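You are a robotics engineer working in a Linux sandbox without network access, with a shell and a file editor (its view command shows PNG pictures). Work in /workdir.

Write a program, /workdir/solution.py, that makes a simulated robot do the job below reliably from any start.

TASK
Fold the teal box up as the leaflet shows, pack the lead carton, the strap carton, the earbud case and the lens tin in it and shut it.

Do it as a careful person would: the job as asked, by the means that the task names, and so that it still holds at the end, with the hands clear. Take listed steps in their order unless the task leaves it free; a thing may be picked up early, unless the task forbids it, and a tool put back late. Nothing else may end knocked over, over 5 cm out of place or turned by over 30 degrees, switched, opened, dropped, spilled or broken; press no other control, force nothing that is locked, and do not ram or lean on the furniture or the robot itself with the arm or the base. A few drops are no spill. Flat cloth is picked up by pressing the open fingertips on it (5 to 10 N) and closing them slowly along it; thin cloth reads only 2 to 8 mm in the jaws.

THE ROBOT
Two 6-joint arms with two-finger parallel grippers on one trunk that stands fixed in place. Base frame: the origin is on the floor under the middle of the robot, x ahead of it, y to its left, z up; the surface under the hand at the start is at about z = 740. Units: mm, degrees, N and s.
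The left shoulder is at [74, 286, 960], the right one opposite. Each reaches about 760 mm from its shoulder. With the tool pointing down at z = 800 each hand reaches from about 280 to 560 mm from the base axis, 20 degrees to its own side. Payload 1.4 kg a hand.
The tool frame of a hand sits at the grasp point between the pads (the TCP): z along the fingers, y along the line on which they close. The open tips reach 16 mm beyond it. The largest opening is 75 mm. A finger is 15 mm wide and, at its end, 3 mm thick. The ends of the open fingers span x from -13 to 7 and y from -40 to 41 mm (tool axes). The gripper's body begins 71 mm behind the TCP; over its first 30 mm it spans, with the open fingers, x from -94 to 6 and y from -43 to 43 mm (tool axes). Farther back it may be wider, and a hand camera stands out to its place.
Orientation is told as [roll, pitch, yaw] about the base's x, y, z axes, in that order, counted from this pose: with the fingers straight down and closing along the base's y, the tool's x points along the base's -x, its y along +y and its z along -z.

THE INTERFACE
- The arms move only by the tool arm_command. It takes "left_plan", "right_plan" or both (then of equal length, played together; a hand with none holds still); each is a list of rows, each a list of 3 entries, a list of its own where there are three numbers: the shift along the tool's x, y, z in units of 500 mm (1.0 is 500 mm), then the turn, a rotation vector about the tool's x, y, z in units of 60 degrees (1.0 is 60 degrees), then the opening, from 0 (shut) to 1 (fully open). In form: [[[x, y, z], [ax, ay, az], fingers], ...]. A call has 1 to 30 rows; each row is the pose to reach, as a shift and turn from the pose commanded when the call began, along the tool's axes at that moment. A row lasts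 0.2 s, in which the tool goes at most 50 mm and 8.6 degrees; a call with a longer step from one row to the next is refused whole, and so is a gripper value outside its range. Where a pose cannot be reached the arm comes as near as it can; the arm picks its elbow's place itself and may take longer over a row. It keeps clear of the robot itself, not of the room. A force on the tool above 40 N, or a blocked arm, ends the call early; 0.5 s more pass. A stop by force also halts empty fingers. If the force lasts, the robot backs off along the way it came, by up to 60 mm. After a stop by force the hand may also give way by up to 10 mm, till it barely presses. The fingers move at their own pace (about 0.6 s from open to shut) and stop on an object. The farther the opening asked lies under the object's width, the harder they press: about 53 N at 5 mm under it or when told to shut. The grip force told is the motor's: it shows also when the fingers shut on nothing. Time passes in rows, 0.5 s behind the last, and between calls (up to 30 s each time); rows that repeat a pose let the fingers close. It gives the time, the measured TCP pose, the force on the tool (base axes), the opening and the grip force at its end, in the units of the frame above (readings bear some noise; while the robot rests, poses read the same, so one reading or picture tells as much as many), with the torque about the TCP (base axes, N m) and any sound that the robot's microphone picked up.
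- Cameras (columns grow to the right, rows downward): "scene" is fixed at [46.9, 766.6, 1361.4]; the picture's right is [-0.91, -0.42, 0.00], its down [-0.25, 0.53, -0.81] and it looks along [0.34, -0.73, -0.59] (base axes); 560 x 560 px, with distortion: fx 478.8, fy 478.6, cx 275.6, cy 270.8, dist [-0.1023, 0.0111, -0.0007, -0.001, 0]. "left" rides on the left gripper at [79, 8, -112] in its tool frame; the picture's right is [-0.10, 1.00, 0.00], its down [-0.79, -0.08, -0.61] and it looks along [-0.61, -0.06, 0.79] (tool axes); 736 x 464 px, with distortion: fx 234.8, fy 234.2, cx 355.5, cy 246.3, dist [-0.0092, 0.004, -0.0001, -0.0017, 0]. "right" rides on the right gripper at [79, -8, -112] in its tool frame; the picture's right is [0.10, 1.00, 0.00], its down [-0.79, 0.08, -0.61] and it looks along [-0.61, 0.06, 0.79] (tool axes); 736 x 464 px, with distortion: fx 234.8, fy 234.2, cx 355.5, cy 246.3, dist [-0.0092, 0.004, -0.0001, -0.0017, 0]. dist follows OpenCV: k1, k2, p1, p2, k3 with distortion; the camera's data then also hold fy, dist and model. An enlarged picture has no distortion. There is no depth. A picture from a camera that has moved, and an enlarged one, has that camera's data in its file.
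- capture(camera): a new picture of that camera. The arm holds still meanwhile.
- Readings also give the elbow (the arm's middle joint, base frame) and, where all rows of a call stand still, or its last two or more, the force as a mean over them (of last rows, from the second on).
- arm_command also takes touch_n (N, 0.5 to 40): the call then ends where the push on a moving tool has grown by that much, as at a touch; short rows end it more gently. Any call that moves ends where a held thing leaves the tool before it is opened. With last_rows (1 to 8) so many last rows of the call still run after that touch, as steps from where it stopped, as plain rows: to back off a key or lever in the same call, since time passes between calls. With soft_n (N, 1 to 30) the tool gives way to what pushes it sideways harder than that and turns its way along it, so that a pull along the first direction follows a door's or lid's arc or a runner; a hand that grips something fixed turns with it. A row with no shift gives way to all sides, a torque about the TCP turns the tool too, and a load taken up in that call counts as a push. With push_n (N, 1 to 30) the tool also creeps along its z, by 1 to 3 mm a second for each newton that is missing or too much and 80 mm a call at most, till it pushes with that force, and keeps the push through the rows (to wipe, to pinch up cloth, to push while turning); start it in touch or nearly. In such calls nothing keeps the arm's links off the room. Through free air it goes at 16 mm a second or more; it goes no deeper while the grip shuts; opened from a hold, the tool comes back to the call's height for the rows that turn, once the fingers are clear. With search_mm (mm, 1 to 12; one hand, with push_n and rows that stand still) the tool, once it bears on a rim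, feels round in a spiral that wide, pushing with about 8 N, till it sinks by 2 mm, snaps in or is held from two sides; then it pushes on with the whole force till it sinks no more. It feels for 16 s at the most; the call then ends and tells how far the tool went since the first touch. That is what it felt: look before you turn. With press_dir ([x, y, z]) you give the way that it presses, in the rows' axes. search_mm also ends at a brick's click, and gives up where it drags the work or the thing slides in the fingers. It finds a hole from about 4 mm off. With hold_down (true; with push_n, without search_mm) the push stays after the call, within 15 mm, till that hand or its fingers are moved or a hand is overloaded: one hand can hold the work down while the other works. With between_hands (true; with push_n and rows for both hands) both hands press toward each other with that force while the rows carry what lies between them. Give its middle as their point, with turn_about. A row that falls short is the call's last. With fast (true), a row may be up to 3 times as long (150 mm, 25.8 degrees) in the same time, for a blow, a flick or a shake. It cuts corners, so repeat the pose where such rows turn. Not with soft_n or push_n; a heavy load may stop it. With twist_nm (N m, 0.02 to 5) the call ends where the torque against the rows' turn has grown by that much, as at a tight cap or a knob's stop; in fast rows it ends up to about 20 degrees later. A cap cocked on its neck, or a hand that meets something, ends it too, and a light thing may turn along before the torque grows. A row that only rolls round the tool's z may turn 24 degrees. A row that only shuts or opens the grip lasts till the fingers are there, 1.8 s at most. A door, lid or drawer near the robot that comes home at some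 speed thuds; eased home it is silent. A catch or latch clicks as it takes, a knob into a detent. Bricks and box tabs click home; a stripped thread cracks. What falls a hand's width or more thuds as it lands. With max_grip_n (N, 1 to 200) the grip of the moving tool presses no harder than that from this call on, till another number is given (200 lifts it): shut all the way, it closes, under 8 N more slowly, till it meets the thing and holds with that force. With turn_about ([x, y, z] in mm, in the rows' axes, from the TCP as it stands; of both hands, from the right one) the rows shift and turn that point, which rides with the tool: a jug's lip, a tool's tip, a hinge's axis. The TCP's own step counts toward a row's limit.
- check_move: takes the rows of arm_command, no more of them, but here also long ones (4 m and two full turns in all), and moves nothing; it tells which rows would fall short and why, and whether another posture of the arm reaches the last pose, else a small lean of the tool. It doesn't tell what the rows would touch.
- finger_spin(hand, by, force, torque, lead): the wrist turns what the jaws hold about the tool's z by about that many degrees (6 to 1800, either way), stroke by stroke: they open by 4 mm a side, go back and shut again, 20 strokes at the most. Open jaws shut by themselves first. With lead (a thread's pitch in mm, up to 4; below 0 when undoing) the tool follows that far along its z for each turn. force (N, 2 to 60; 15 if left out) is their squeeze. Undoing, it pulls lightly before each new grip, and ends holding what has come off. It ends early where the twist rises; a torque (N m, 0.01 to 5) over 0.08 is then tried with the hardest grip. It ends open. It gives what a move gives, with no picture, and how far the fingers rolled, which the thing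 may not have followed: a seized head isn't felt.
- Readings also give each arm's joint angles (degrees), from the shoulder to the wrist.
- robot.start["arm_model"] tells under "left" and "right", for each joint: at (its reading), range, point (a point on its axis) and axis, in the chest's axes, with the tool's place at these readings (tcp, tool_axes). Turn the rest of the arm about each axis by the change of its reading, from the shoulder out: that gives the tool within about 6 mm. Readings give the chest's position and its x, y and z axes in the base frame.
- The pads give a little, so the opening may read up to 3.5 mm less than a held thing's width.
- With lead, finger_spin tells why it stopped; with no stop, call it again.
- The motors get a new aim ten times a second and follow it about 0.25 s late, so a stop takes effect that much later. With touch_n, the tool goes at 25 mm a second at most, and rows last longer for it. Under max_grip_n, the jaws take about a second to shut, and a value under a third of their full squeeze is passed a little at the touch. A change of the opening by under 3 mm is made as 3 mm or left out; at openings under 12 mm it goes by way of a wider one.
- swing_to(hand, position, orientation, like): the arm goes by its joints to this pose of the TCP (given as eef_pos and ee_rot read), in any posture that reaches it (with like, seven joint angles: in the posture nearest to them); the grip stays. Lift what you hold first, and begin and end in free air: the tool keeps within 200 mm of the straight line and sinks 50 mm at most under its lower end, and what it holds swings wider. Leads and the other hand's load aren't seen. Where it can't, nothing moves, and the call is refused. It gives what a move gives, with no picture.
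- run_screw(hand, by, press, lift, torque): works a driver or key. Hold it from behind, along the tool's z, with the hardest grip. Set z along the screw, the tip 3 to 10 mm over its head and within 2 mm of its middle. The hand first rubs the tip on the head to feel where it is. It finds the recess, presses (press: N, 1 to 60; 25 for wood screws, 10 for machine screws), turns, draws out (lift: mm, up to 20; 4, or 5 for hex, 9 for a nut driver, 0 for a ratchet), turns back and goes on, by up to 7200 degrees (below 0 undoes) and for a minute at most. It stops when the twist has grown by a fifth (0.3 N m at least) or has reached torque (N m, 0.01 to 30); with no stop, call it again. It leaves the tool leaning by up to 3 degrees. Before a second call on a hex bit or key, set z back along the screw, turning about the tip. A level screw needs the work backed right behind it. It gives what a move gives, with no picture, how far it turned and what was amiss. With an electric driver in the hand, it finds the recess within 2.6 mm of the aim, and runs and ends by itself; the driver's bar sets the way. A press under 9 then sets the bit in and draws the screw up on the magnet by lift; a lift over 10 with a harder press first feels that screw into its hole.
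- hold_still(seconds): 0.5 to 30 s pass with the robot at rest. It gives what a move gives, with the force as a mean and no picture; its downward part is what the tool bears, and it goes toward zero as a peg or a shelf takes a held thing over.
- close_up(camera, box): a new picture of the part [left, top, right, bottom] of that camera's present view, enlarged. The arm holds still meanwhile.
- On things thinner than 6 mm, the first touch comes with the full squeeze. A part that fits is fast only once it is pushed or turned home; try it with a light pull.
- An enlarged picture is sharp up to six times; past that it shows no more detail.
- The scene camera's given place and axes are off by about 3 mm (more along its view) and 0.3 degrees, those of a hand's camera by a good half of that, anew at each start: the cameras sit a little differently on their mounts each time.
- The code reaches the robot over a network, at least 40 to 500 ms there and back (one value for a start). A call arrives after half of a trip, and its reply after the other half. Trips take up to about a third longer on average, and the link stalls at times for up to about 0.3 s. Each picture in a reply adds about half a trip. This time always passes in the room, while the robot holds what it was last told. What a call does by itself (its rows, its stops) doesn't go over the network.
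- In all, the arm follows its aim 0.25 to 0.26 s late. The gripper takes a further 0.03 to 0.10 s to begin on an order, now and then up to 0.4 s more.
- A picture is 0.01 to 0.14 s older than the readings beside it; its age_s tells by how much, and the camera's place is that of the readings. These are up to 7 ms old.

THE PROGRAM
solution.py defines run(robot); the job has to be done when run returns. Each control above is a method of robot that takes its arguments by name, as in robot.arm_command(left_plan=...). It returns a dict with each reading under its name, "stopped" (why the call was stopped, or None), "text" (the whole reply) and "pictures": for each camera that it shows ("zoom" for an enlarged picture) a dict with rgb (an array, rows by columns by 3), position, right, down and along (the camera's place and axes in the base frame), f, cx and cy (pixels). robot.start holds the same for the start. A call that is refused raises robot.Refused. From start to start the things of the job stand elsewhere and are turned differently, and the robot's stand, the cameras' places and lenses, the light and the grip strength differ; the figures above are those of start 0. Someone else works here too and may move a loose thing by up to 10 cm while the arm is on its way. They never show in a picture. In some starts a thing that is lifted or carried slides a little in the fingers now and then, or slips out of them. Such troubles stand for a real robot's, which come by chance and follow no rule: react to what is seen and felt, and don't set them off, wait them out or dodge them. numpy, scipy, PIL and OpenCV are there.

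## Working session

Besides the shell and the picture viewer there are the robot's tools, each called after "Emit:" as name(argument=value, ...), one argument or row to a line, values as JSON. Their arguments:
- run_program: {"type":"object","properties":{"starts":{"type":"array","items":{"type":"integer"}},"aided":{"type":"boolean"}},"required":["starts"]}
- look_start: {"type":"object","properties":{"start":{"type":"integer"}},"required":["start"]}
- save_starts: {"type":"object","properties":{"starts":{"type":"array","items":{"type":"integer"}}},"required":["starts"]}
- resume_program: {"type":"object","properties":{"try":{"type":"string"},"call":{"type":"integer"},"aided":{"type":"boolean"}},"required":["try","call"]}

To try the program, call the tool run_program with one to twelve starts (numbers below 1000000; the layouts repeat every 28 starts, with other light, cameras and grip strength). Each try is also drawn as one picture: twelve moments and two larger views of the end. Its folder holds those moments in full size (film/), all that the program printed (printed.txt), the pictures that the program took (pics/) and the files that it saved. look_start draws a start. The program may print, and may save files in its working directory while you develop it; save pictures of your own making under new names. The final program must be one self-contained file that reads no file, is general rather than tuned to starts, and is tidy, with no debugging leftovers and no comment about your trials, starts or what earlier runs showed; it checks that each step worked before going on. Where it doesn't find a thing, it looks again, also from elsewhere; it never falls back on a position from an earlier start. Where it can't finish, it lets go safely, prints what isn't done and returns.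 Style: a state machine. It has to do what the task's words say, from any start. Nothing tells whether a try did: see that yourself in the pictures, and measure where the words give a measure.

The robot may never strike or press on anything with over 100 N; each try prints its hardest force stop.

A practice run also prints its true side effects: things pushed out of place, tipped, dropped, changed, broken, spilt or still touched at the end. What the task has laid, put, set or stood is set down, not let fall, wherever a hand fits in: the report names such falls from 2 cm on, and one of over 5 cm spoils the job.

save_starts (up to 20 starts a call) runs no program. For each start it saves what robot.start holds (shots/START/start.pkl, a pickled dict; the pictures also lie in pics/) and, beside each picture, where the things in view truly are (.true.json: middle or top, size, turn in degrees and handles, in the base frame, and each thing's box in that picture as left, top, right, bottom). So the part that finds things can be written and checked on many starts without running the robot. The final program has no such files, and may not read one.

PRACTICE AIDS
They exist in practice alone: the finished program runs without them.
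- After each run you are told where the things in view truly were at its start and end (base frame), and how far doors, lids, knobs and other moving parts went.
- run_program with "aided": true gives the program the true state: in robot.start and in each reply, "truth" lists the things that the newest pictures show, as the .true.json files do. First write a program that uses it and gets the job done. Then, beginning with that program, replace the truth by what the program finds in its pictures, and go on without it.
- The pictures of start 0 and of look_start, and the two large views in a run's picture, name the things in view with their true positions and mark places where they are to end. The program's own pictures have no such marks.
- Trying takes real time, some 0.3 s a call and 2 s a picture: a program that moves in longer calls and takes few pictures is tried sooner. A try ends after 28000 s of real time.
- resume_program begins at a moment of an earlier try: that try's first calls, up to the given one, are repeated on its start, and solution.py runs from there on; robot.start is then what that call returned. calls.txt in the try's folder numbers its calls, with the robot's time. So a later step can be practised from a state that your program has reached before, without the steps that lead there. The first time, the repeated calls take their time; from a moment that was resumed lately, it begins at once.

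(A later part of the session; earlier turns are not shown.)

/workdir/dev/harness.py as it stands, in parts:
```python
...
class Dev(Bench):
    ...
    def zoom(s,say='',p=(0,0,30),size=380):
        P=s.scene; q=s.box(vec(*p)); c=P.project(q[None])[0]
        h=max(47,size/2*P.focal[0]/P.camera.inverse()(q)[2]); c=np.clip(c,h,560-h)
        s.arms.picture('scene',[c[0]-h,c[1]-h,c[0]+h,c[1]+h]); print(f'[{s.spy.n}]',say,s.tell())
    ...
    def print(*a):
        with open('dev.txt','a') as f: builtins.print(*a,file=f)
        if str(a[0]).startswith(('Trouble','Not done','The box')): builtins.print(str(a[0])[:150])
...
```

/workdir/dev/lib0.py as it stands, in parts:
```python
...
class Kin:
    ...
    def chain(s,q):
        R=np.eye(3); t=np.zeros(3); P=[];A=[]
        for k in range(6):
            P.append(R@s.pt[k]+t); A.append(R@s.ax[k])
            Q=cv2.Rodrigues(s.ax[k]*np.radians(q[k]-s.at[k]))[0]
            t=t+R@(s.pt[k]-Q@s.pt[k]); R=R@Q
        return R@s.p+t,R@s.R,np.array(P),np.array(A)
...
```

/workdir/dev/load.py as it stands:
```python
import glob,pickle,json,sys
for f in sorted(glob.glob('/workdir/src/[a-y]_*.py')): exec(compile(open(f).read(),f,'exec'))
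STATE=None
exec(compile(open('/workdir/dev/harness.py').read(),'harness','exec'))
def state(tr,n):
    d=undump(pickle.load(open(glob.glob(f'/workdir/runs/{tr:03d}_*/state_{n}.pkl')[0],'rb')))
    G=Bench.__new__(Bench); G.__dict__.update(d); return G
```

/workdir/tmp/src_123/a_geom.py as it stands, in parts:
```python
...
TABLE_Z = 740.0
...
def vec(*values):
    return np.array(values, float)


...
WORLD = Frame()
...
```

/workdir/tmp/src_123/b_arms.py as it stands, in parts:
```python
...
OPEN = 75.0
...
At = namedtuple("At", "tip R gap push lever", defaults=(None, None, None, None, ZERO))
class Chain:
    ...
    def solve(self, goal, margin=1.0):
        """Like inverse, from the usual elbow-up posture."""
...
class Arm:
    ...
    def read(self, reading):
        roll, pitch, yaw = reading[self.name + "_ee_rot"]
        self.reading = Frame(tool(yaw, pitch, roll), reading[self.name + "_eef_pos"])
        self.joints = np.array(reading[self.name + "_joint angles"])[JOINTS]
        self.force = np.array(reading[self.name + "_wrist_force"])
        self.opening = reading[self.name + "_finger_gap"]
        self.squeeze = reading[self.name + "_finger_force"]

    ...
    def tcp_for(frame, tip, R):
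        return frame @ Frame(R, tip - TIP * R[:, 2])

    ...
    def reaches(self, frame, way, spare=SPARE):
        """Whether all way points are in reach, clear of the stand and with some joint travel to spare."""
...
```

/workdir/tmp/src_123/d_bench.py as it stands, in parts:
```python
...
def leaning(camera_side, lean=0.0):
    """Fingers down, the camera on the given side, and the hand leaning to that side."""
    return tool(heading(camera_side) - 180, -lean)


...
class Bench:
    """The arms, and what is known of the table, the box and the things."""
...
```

View /workdir/tmp/a.png

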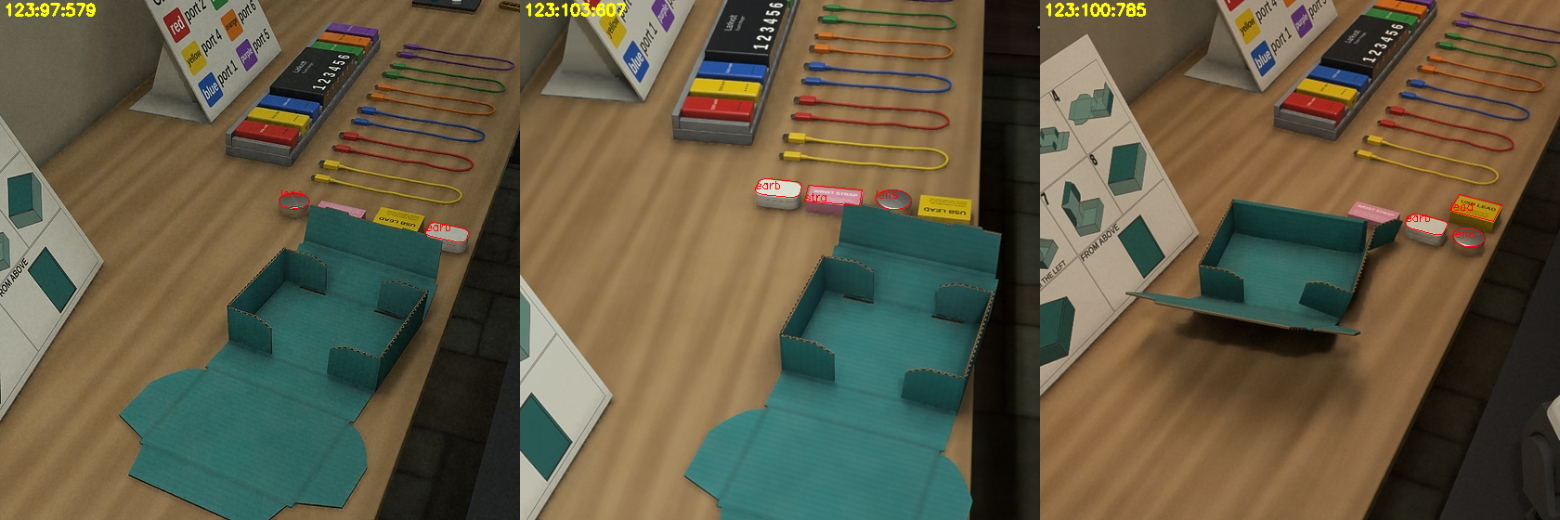

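```bash
cd /workdir && grep -h calibrated runs/12[02]_start*/dev.txt runs/118*/dev.txt | cut -c1-140 | head -24; python3 - <<'EOF'
exec(open('/workdir/dev/load.py').read())
class Fake: start=pickle.load(open('/workdir/shots/0/start.pkl','rb')); Refused=KeyError
G=Bench(Fake); arm=G.right; print(arm.chain.low,arm.chain.high)
for h,lean in ((245,15),(245,8),(245,0),(200,0),(170,0),(170,-8),(140,0)):
    row=[]
    for x in range(280,460,20):
        at = At(vec(x, -260, TABLE_Z + h), leaning(arm.chain.points[0] - vec(x, -260, 0), lean), OPEN)
        q,m=arm.chain.solve(arm.tcp_for(WORLD,at.tip,at.R))
        row.append(f"{x}:{'Y' if arm.reaches(WORLD,[at]) else '-'}{q[3]:.0f}/{q[2]:.0f}")
    print(h,lean,*row)
EOF
python3 dev/t74.py 123:99:1329 123:99:1332 123:99:1335 123:99:1338 123:99:1341 123:99:1344
```

```text
     calibrated 10 [ -0.2  -0.2   1.7   1.1  -0.5   1.9  -0.8  -0.4   1.3   2.7  -1.3   1.5 -12.8  -6.1  -0.6] 1.5
     calibrated 10 [-0.2 -0.1  0.8  0.8 -1.1  0.2  0.6 -0.1 -0.   2.9  2.9 -1.6 -8.2 -4.  -0.4] 1.8
     calibrated 10 [ 1.5  0.1  0.2 -2.1  2.6 -3.4 -0.7 -0.6  0.9 -0.1 -0.4  1.9  6.3 -5.3 -0.8] 1.7
     calibrated 10 [-2.4 -0.4  1.3  1.9 -2.  -2.5  2.  -0.7  1.  -2.6  0.2  0.4 -7.8  6.5  1.3] 1.4
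     calibrated 9 [  0.7   0.2   1.    2.5   0.5  -0.5   0.9  -0.7   2.    1.8   1.3  -1.6 -21.1 -11.2  -0.5] 2.2
     calibrated 10 [  1.5   0.1   0.8  -2.1  -0.3   0.5  -2.   -0.8   1.9   1.3  -0.9   1.5  -3.8 -13.8  -1.7] 1.5
     calibrated 10 [ -1.8   0.3   1.3   1.3   0.5  -0.5   2.1  -1.1   1.7  -3.5  -0.1  -0.7 -11.8   2.    1.7] 1.9
     calibrated 10 [ -1.2  -0.3   1.6   2.1  -2.3   3.3   0.6  -0.7   1.2   1.8   0.9  -1.8 -19.9  -4.8   0.2] 1.5
     calibrated 10 [  1.1   0.2  -0.1  -1.7  -0.7  -1.   -0.7  -0.5   0.7   0.5   0.8  -1.5   6.3 -19.3  -1.3] 1.3
     calibrated 10 [ 0.8  0.  -0.2 -1.   2.2  3.3  0.3 -0.8  0.7 -1.7  0.5 -1.7 14.   2.   0.4] 1.4
     calibrated 10 [ -0.1  -0.1   1.2   0.3   0.4   1.1   0.6  -0.1   0.1   1.5   0.8  -2.2 -13.5   5.4   0.4] 1.5
     calibrated 8 [  1.5  -0.2   0.9   0.8  -0.3  -1.1  -0.4  -0.4   1.3   3.5   2.7   2.7  -8.  -11.9  -1.3] 1.6
     calibrated 10 [-0.5 -0.8  1.5 -1.4 -0.9  1.4 -0.1 -0.2  0.1 -0.8 -1.6 -0.4  5.3  1.1  0.4] 1.5
     calibrated 9 [  1.6  -0.5   1.4   0.3   0.6  -1.3  -2.    0.1   0.6   4.3  -1.6  -0.  -13.4 -11.1  -1.4] 1.3
     calibrated 9 [-1.2  0.3 -0.1 -2.8  0.   1.3  1.2  0.2 -1.  -3.7  0.1  2.4 10.7  1.4  1.1] 1.2
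     calibrated 10 [  1.9  -0.3   1.   -0.9  -0.6   1.7  -1.6  -1.2   2.5   1.8   0.9   0.2  -9.9 -15.6  -2.1] 1.5
     calibrated 10 [ -0.7  -0.4   1.9   1.6  -1.1  -0.7   0.5  -0.5   1.2   1.3  -0.3  -0.2 -12.8  -6.    0.2] 1.8
     calibrated 10 [  1.1  -0.1   0.3  -1.8  -0.6  -0.9  -0.6  -0.6   0.9   0.4   0.8  -1.5   5.1 -19.   -1.2] 1.4
     calibrated 10 [  1.4   0.1   0.8   0.1  -0.9   0.9  -2.3  -1.1   2.8   2.1  -0.9   1.7 -11.8 -18.5  -1.8] 1.2
     calibrated 10 [-0.9 -0.7  2.1 -1.4 -1.4  3.7 -0.5 -0.4  1.1 -0.6 -1.5 -1.4 -2.1 -7.2  0.4] 1.6
     calibrated 10 [-1.6 -0.2  1.2  1.5 -1.4 -2.9  0.4 -0.7  1.2 -0.5 -2.   1.6 -4.1  5.6  1. ] 1.3
     calibrated 8 [  1.4  -0.2   0.9   0.8  -0.3  -1.1  -0.4  -0.3   1.3   3.3   2.8   2.7  -7.6 -11.9  -1.3] 1.6
     calibrated 10 [  3.   -0.3   0.1  -5.   -0.6   0.4  -3.4   0.    0.3   2.5  -0.5  -2.6  15.5 -29.   -3. ] 1.6
     calibrated 10 [-0.6 -0.1  0.8 -1.1 -1.2 -0.4 -0.  -0.7  0.8 -1.  -0.3 -2.7  3.4 -2.3  0.1] 1.5
[-148.  -88.   30.  -88.    2. -118.] [173. 118. 175.  88. 178. 118.]
245 15 280:-68/113 300:Y67/109 320:Y66/106 340:Y66/102 360:Y66/98 380:Y66/93 400:Y67/88 420:Y68/82 440:Y69/76
245 8 280:Y74/107 300:Y73/103 320:Y73/99 340:Y73/95 360:Y74/90 380:Y75/84 400:Y76/78 420:Y78/72 440:Y80/64
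245 0 280:Y80/101 300:Y80/96 320:Y81/92 340:Y82/86 360:-83/81 380:-84/74 400:-87/67 420:-87/58 440:-87/47
200 0 280:Y70/111 300:Y70/106 320:Y70/102 340:Y71/97 360:Y72/91 380:Y74/85 400:Y76/79 420:Y78/71 440:Y81/63
170 0 280:Y63/117 300:Y63/112 320:Y64/107 340:Y65/102 360:Y66/97 380:Y67/91 400:Y69/85 420:Y72/78 440:Y74/70
170 -8 280:Y70/110 300:Y70/105 320:Y72/100 340:Y73/94 360:Y75/88 380:Y77/81 400:Y80/74 420:-83/65 440:-87/55
140 0 280:Y56/122 300:Y56/117 320:Y57/112 340:Y58/107 360:Y59/102 380:Y61/96 400:Y63/90 420:Y65/83 440:Y68/76
123:99:1329 ['lead 0.96 470,-61', 'lead 0.96 470,-61', 'stra 0.96 392,-62', 'stra 0.96 392,-62', 'stra 0.68 669,-409', 'stra 0.68 669,-409', 'earb 0.65 552,-238', 'lead 0.63 695,-469', 'lead 0.63 695,-469']
123:99:1332 ['lead 0.89 502,-39', 'lead 0.89 502,-39', 'stra 0.88 421,-41', 'stra 0.88 421,-41', 'earb 0.58 575,-234']
123:99:1335 ['lead 0.88 510,-27', 'lead 0.88 510,-27', 'stra 0.85 426,-30', 'stra 0.85 426,-30', 'lead 0.61 742,-446', 'lead 0.61 742,-446', 'earb 0.59 585,-227']
123:99:1338 ['lead 0.96 482,-26', 'lead 0.96 482,-26', 'stra 0.95 402,-26', 'stra 0.73 401,-28', 'lead 0.68 701,-426', 'lead 0.68 701,-426', 'earb 0.63 689,-328', 'earb 0.61 554,-213', 'lens 0.60 340,126']
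123:99:1341 ['lead 0.66 521,-39', 'lead 0.66 521,-39', 'earb 0.61 604,-243']
123:99:1344 ['lead 0.95 486,-32', 'lead 0.95 486,-32', 'stra 0.94 408,-33', 'stra 0.94 408,-33', 'earb 0.77 770,-507', 'earb 0.64 678,-340', 'lead 0.62 699,-433', 'lead 0.62 703,-434', 'earb 0.62 554,-222']
```

View /workdir/tmp/a.png

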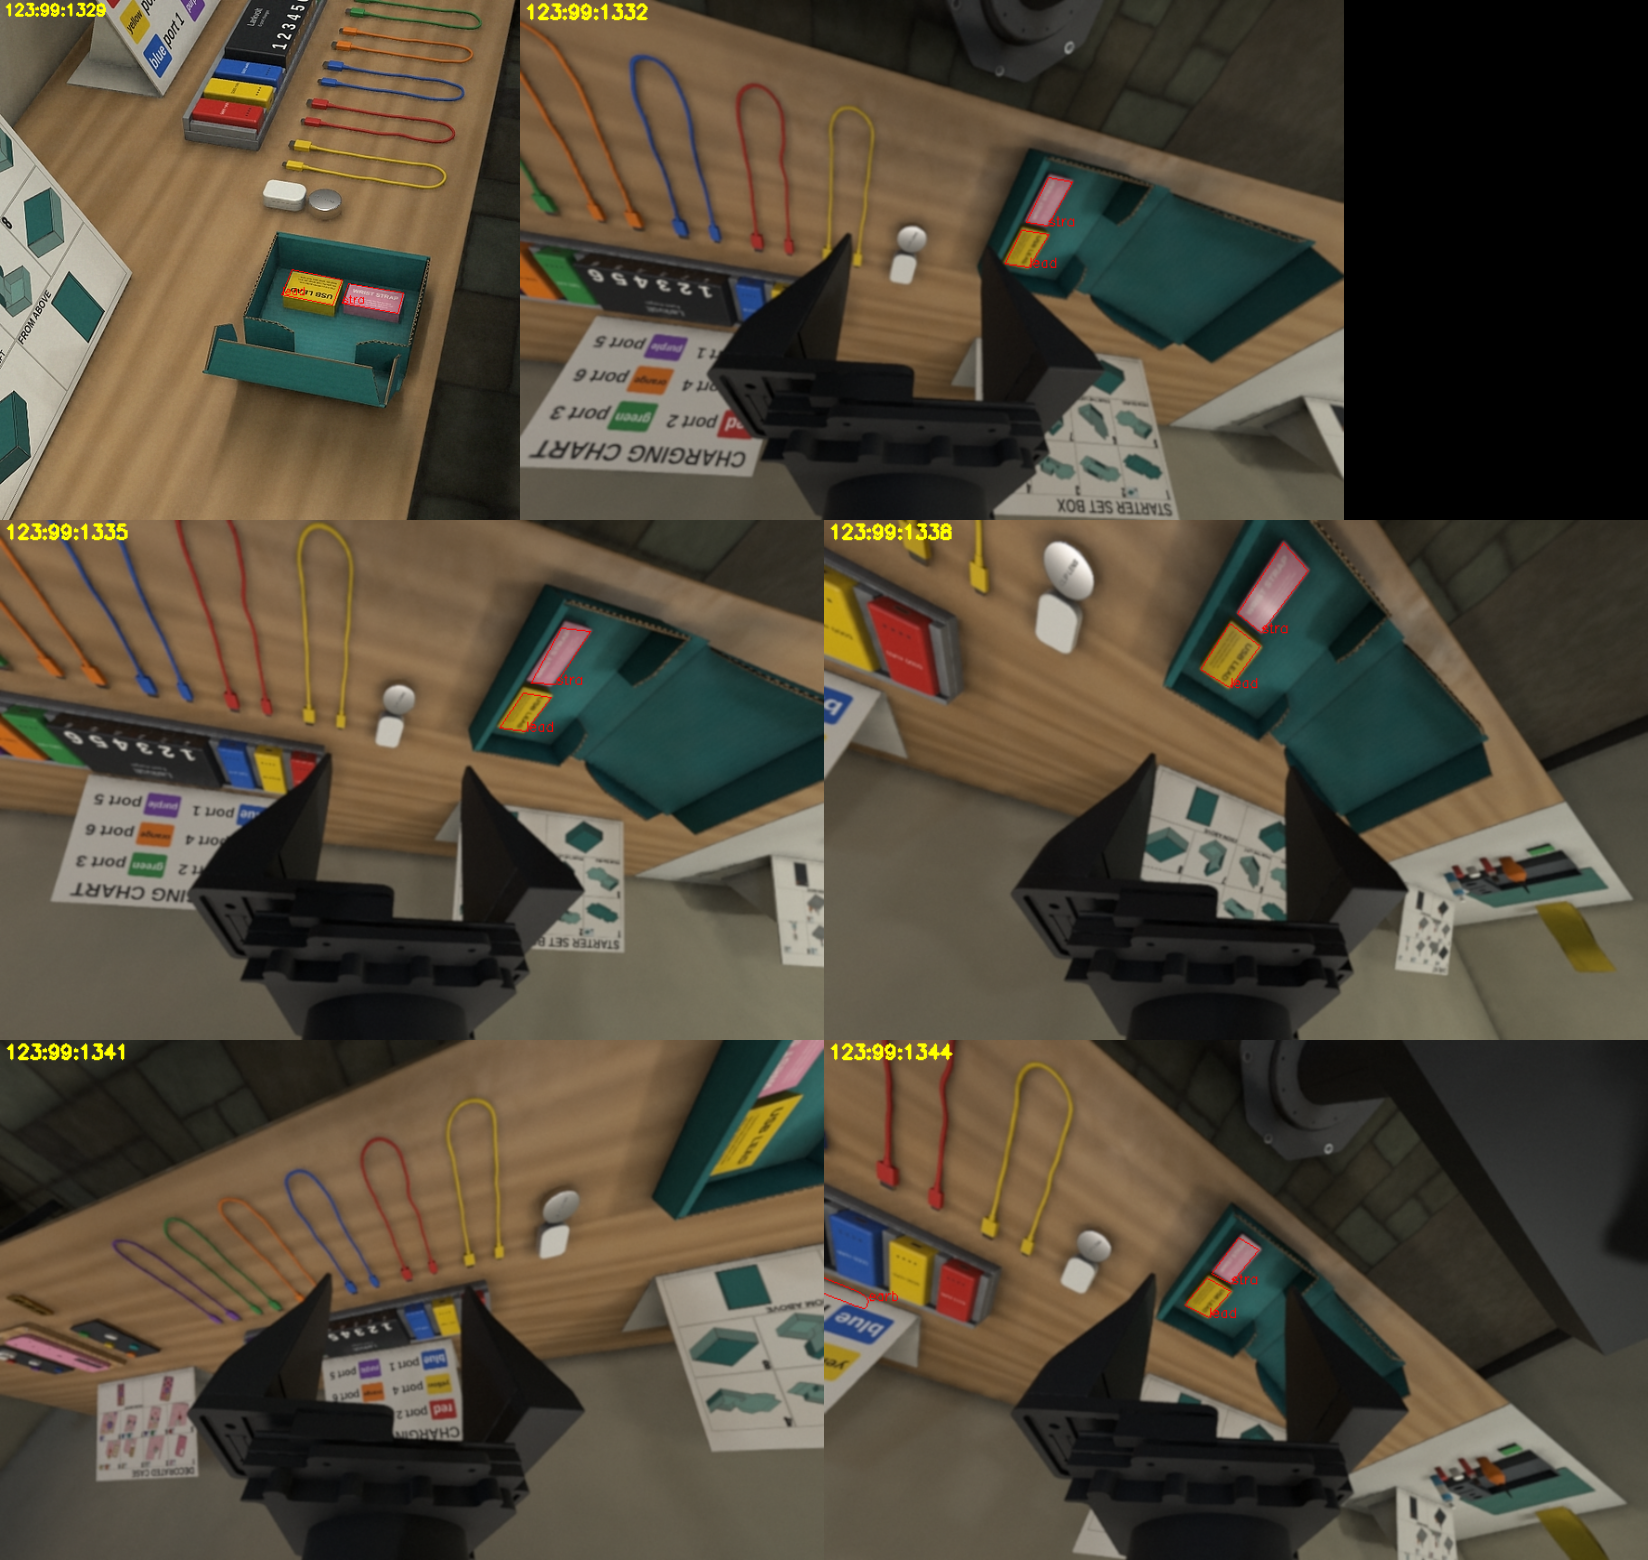

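```bash
cd /workdir && ls runs/123_start104/pics | grep zoom.png | sort -n | awk -F_ '{printf "%s ",$1}' | cut -c1-700; echo; python3 - <<'EOF'
import cv2,numpy as np,glob,os,json
from collections import Counter
d='runs/123_start104/pics/'
fs=sorted(glob.glob(d+'*zoom.png'),key=lambda f:int(os.path.basename(f).split('_')[0]))
k=lambda f:(lambda j:(j['f'],j['cx']))(json.load(open(f[:-4]+'.json')))
key=Counter(map(k,fs)).most_common(1)[0][0]
fs=[f for f in fs if k(f)==key]; print(len(fs),[os.path.basename(f)[:-9] for f in fs[:40]])
ims=[]
for f in fs[17:29]:
    im=cv2.resize(cv2.imread(f)[60:460,:400],(400,400)); cv2.putText(im,os.path.basename(f),(4,16),0,.55,(0,255,255),2); ims.append(im)
cv2.imwrite('tmp/a.png',np.vstack([np.hstack(ims[i:i+4]) for i in (0,4,8)]))
EOF
```

```text
006 040 042 044 045 075 104 127 149 161 205 211 226 266 272 286 312 317 344 349 364 401 406 420 445 450 512 517 549 554 569 574 598 603 630 635 662 667 693 716 738 759 781 802 823 845 866 887 909 930 951 973 994 1015 1037 1058 1079 1101 1122 1143 1165 1186 1207 1234 1245 1266 1287 1309 1330 1351 1372 1394 1415 1436 1457 1478 1499 1520 1541 1562 1583 1604 1625 1646 1668 1689 1710 1731 1758 1769 1790 1811 1832 1853 1875 1896 1917 1938 1959 1981 2002 2023 2044 2065 2086 2108 2129 2150 2171 2192 2213 2235 2256 2283 2294 2315 2336 2357 2378 2399 2421 2442 2463 2484 2505 2526 2547 2569 2590 2611 2632 2653 2674 2695 2717 2738 2759 2780 2807 2818 2839 2860 2881 2902 2923 2944 2966 2987 3008 3029 305

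209 ['045', '075', '104', '127', '149', '211', '272', '317', '349', '406', '450', '517', '554', '574', '603', '635', '667', '716', '738', '759', '781', '802', '823', '845', '866', '887', '909', '930', '951', '973', '994', '1015', '1037', '1058', '1079', '1101', '1122', '1143', '1165', '1186']
```

```bash
cd /workdir && wc -l src/* && cat src/f_things.py
```

```text
   119 src/a_geom.py
   296 src/b_arms.py
   470 src/c_sight.py
   279 src/d_bench.py
   619 src/e_folds.py
   259 src/f_things.py
   111 src/g_shut.py
   116 src/h_job.py
  2269 total


# ------------------------------------------------------------------ packing

TABLE = Frame.on_table(500, -140, 0)      # the part of the table that the right hand works on
TABLE_REACH = (340, 380)
PLACES = {"lead carton": (42, -26), "strap carton": (-42, -29), "earbud case": (-42, 28), "lens tin": (42, 33)}
BITE = 3.0                                # height of the fingertips over a thing's foot
ELBOW_ROOM = 22.0                         # kept free between the box and a thing
ASIDE_LEANS = (10, 0, 20, 28, -10, -20)
RAKES = [(slope, 0, 20.0) for slope in (70, 60, 52)] + [(slope, -90, 0.0) for slope in (29, 25, 21)]   # slope, roll, opening
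VIEWPOINTS = ((360, -260, 0), (380, -260, 15), (440, -80, 15), (330, -420, 15), (350, -120, 0))   # x, y, lean


def recognise(picture, floor, reach, doubtful=()):
    """Poses for the things that the picture shows; a poor likeness will do for the doubtful tints."""
    seen = sorted(((sighting.likeness, name, sighting.pose) for name in THINGS
                   for sighting in sightings(picture, THINGS[name], floor, reach)), key=lambda entry: -entry[0])
    found = {}
    for likeness, name, pose in seen:
        if (likeness > (0.35 if THINGS[name].tint in doubtful else 0.75) and name not in found
                and all(apart(pose, other)[0] > 25 for other in found.values())):
            found[name] = pose
    note("seen", *[f"{name[:4]} {likeness:.2f}" for likeness, name, _ in seen if likeness > 0.6])
    return found


def survey(bench):
    """Find the things that are not yet packed, and return the scene camera's picture of them.

    The right hand's camera looks for those that this picture lacks, and for those at which the hand has just missed.
    """
    def loose_in(picture):
        floor = bench.box(card_outlines(bench.angles)[0])
        return {name: pose for name, pose in recognise(picture, TABLE, TABLE_REACH).items()
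                if name not in bench.packed and not (bench.packed and depth_in(floor, pose.t) > 0)}

    overview = bench.overview(TABLE.t, (260, 280, 60))
    from_afar = loose_in(overview)
    found = {name: pose for name, pose in from_afar.items() if bench.misses[name] % 2 == 0}
    for place in VIEWPOINTS:
        if len(found) + len(bench.packed) < len(THINGS):
            found = {**loose_in(bench.view_from(bench.right, *place)), **found}
    bench.things = {**from_afar, **found}
    bench.park(bench.right)
    return overview


def sight(bench, arm, name):
    """Find a thing in a picture of the hand, close to where it is thought to be."""
    pose = outlined(bench.arms.picture(arm.name), THINGS[name], bench.things[name])
    if pose is None:
        raise Trouble(f"the {name} is no longer where it was")
    bench.things[name] = pose


def astride(pose, bearing, lean, height, gap=None):
    """The way point for the fingers on both sides of a thing; the bearing tells the camera's side."""
    return At(pose(W * (height + 6 * sin(abs(lean)))), leaning(turn(W, pose.yaw + bearing) @ U, lean), gap)


def grips_for(bench, arm, name, leans):
    """The bearings and leans with which the hand reaches a thing, the best first."""
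    pose = bench.things[name]
    bearings = np.arange(0, 360, 30 if THINGS[name].round else 180)
    others = [other(THINGS[key].outline) for key, other in bench.things.items() if key != name]

    def room(bearing):
        tips = pose(np.outer((-38, 38), turn(W, bearing) @ V))
        return min([-depth_in(outline, tip) for outline in others for tip in tips] + [14])

    grips = sorted(product(bearings, leans), key=lambda grip: (-room(grip[0]), leans.index(grip[1])))
    return [(bearing, lean) for bearing, lean in grips
            if arm.reaches(WORLD, [astride(pose, bearing, lean, height) for height in (BITE, 60)])]


def pick_up(bench, arm, name, bearing, lean):
    thing = THINGS[name]
    gap = min(OPEN, thing.width + 22)
    bench.misses[name] += 1
    bench.travel(arm, bench.in_box(astride(bench.things[name], bearing, lean, 70, OPEN)))
    sight(bench, arm, name)
    bench.arms.move(WORLD, {arm: [astride(bench.things[name], bearing, lean, 40, OPEN)]})
    bench.arms.settle(arm)
    sight(bench, arm, name)
    pose = bench.things[name]
    bench.arms.move(WORLD, {arm: [astride(pose, bearing, lean, height, gap) for height in (36, 30, BITE)]}, speed=8)
    if arm.tip_in(pose).t[2] - arm.aim_in(pose).t[2] > 8:
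        raise Trouble(f"a finger has come down on something beside the {name}")
    bench.arms.settle(arm)
    bench.arms.move(WORLD, {arm: [At(gap=0.0)] * 6}, max_grip_n=30)
    note("picked", arm.opening, arm.squeeze)
    if abs(arm.opening + 1 - thing.width) > 4:
        raise Trouble(f"the {name} is not properly in the hand")
    bench.misses[name] = 0
    bench.arms.move(WORLD, {arm: [astride(pose, bearing, lean, 35)]}, speed=10)


def set_down(bench, arm, name, pose, bearing, lean):
    """Lower the held thing to a pose, given in the box's frame, and let it go."""
    bench.move(arm, astride(pose, bearing, lean, max(bench.tip(arm)[2] - 8, 28)), astride(pose, bearing, lean, 28), speed=10)
    bench.arms.settle(arm)
    bench.move(arm, astride(pose, bearing, lean, BITE), speed=6)
    bench.move(arm, *[At(gap=THINGS[name].width + 9.0)] * 3, max_grip_n=200)
    bench.move(arm, astride(pose, bearing, lean, 70), speed=12)
    bench.things[name] = bench.box @ pose


def work_area(bench):
    """Points around all of the table that the box still needs."""
    now = card_outlines(bench.angles)
    flat = turning(bench) + [stance(bench, name) for name in BLANK_STANCES if not bench.back_set]
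    return np.concatenate([bench.box(np.concatenate(now))] + [pose(BLANK) for pose in flat]
                          + [stance(bench, name)(now[0]) for name in STANCES if name not in BLANK_STANCES])


def clearance(area, name, pose):
    return -max(depth_in(area, point) for point in pose(THINGS[name].outline[::2]))


def free_table(bench, picture, name):
    """A map of the table with a cell for each millimetre: 1 where nothing lies but the named thing."""
    shift = vec(*TABLE_REACH, 0) - TABLE.t
    free = np.uint8(picture.from_above(TABLE, TABLE_REACH)(picture.tints()["wood"]))
    free = cv2.morphologyEx(free, cv2.MORPH_CLOSE, np.ones((4, 4)))
    for key, pose in bench.things.items():
        top = pose(THINGS[key].outline * 1.3 + W * THINGS[key].height)
        behind = top + (top - picture.camera.t) * THINGS[key].height / (picture.camera.t - top)[:, 2:]
        free[filled(free.shape, hull_of(np.r_[top, behind] + shift))] = 1
    for key, pose in bench.things.items():
        if key != name:
            free[filled(free.shape, hull_of(pose(THINGS[key].outline * 1.1) + shift))] = 0
    return free


def read_map(table, points):
    cells = (np.asarray(points) - TABLE.t)[..., :2] + TABLE_REACH
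    return Picture.sample(table, cells)


def free_spots(bench, picture, name):
    """Places for a thing that are out of the box's way: first those with room to spare, and of these the nearest."""
    thing, area, table = THINGS[name], work_area(bench), free_table(bench, picture, name)
    spots = sorted((vec(x, y, TABLE_Z) for x in range(260, 620, 8) for y in range(-150, -500, -8)),
                   key=lambda spot: spot[0] + abs(spot[1] + 235))
    for spare in (12, 4):
        free = cv2.erode(table, np.ones((thing.width + 32 + spare, thing.length + spare)))
        for spot, is_free in zip(spots, read_map(free, spots)):
            if is_free and clearance(area, name, Frame(t=spot)) > ELBOW_ROOM + spare:
                yield spot


def put_aside(bench, picture, name):
    """Bring a thing to a place where it is out of the way and easy to take."""
    arm = bench.right
    grips = grips_for(bench, arm, name, ASIDE_LEANS)
    if not grips:
        return rake(bench, picture, name)
    for spot in free_spots(bench, picture, name):
        for bearing, lean in grips[:8]:
            pose = Frame(turn(W, 180 - bearing), spot)
            way = [astride(pose, bearing, own, height) for own in (lean, max(lean, 14)) for height in (BITE, 70)]
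            if arm.reaches(WORLD, way):
                pick_up(bench, arm, name, bearing, lean)
                bench.arms.move(WORLD, {arm: [astride(pose, bearing, lean, 38)]}, speed=25)
                return set_down(bench, arm, name, bench.box.inverse() @ pose, bearing, lean)
    raise Trouble(f"there is no room for the {name}")


def rake(bench, picture, name):
    """Draw a thing towards the arm over free table, with the fingertips on its top."""
    arm, start, height = bench.right, bench.things[name].t, THINGS[name].height
    shoulder = arm.chain.points[0] * (1, 1, 0) + W * TABLE_Z
    outward = unit(start - shoulder)
    room = cv2.distanceTransform(free_table(bench, picture, name), cv2.DIST_L2, 3)
    needed = min(read_map(room, [start])[0] - 3, 44)

    def merit(pull):
        radius, end_room = np.linalg.norm(start + pull - shoulder), read_map(room, [start + pull])[0]
        return -max(radius, 450) + 3 * min(end_room, 60) - 0.1 * np.linalg.norm(pull)

    pulls = [turn(W, bearing) @ outward * length for bearing in range(70, 291, 10) for length in range(30, 300, 15)]
    pull = max((pull for pull in pulls if read_map(room, start + np.outer(np.linspace(0, 1, 30), pull)).min() > needed),
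               key=merit, default=None)
    if pull is None or merit(pull) < merit(ZERO) + 20:
        others = {apart(pose, Frame(t=start - outward * 60))[0]: key for key, pose in bench.things.items() if key != name}
        if not others or not grips_for(bench, arm, others[min(others)], ASIDE_LEANS):
            raise Trouble(f"the {name} cannot be drawn into reach")
        return put_aside(bench, picture, others[min(others)])

    def way(option):
        short, (slope, roll, gap) = option
        R = leaning(-outward, 0) @ turn(V, slope - 90) @ turn(W, roll)
        top = bench.things[name].t - outward * short + W * (height + (2 if roll else 6 * cos(slope)))
        return [At(top - outward * 50 + W * 60, R, gap), At(top - outward * 15 + W * 25, R), At(top + W * 12, R), At(top, R),
                At(top + pull * (0.4 if roll else 1), R)]

    option = bench.choose(arm, lambda option: list(map(bench.in_box, way(option))), product((0, 8, 14), RAKES))
    note("rake", name, option[0], option[1], pull)
    bench.travel(arm, bench.in_box(way(option)[0]))
    sight(bench, arm, name)
    bench.arms.move(WORLD, {arm: way(option)[1:2]})
    sight(bench, arm, name)
    *_, over, on, end = way(option)
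    bench.arms.move(WORLD, {arm: [over, on, At(push=-W * 6), end, At(push=ZERO)]}, speed=8)
    bench.rise(arm, 80)


def clear_way(bench):
    """Take the things off the part of the table that the box needs."""
    for _ in range(20):
        picture, area = survey(bench), work_area(bench)
        in_the_way = [name for name, pose in bench.things.items() if clearance(area, name, pose) < ELBOW_ROOM]
        if not in_the_way:
            return
        shoulder = bench.right.chain.points[0]
        put_aside(bench, picture, min(in_the_way, key=lambda name: np.linalg.norm(bench.things[name].t - shoulder)))
    raise Trouble("the things do not get out of the box's way")


def place_for(name, bearing):
    return Frame(turn(W, heading(NEAR) - bearing), (*PLACES[name], CARD))


def take_stock(bench):
    """See which things lie in the box, with the right hand's camera."""
    arm = bench.right
    bench.travel(arm, bench.drawn_in(arm, At(vec(0, 0, 100), leaning(NEAR, 5), OPEN)), 100)
    bench.look(arm)
    floor = bench.box @ Frame(t=W * CARD)
    found = recognise(bench.arms.picture(arm.name), floor, (125, 110), ("yellow", "pink"))
    bench.packed = {name for name, pose in found.items() if (np.abs(floor.inverse()(pose.t)) < (85, 65, 1)).all()}


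def pack_one(bench):
    """Put the next thing in the box, or else where that can be done from."""
    arm, picture = bench.right, survey(bench)
    name = next((name for name in THINGS if name in bench.things), None)
    if name is None:
        raise Trouble("nowhere to be seen: " + ", ".join(name for name in THINGS if name not in bench.packed))
    for bearing, lean in grips_for(bench, arm, name, (8, 14, 20, 0)):
        place = place_for(name, bearing)
        if arm.reaches(bench.box, [astride(place, bearing, lean, height) for height in (BITE, 80)]):
            pick_up(bench, arm, name, bearing, lean)
            bench.travel(arm, astride(place, bearing, lean, 74), 74)
            bench.look(arm)
            set_down(bench, arm, name, place, bearing, lean)
            return take_stock(bench)
    put_aside(bench, picture, name)


def pack(bench):
    stand_tray(bench)
    take_stock(bench)
    for _ in range(24):
        if len(bench.packed) == len(THINGS):
            return
        pack_one(bench)
    raise Trouble("not all things are in the box")
```

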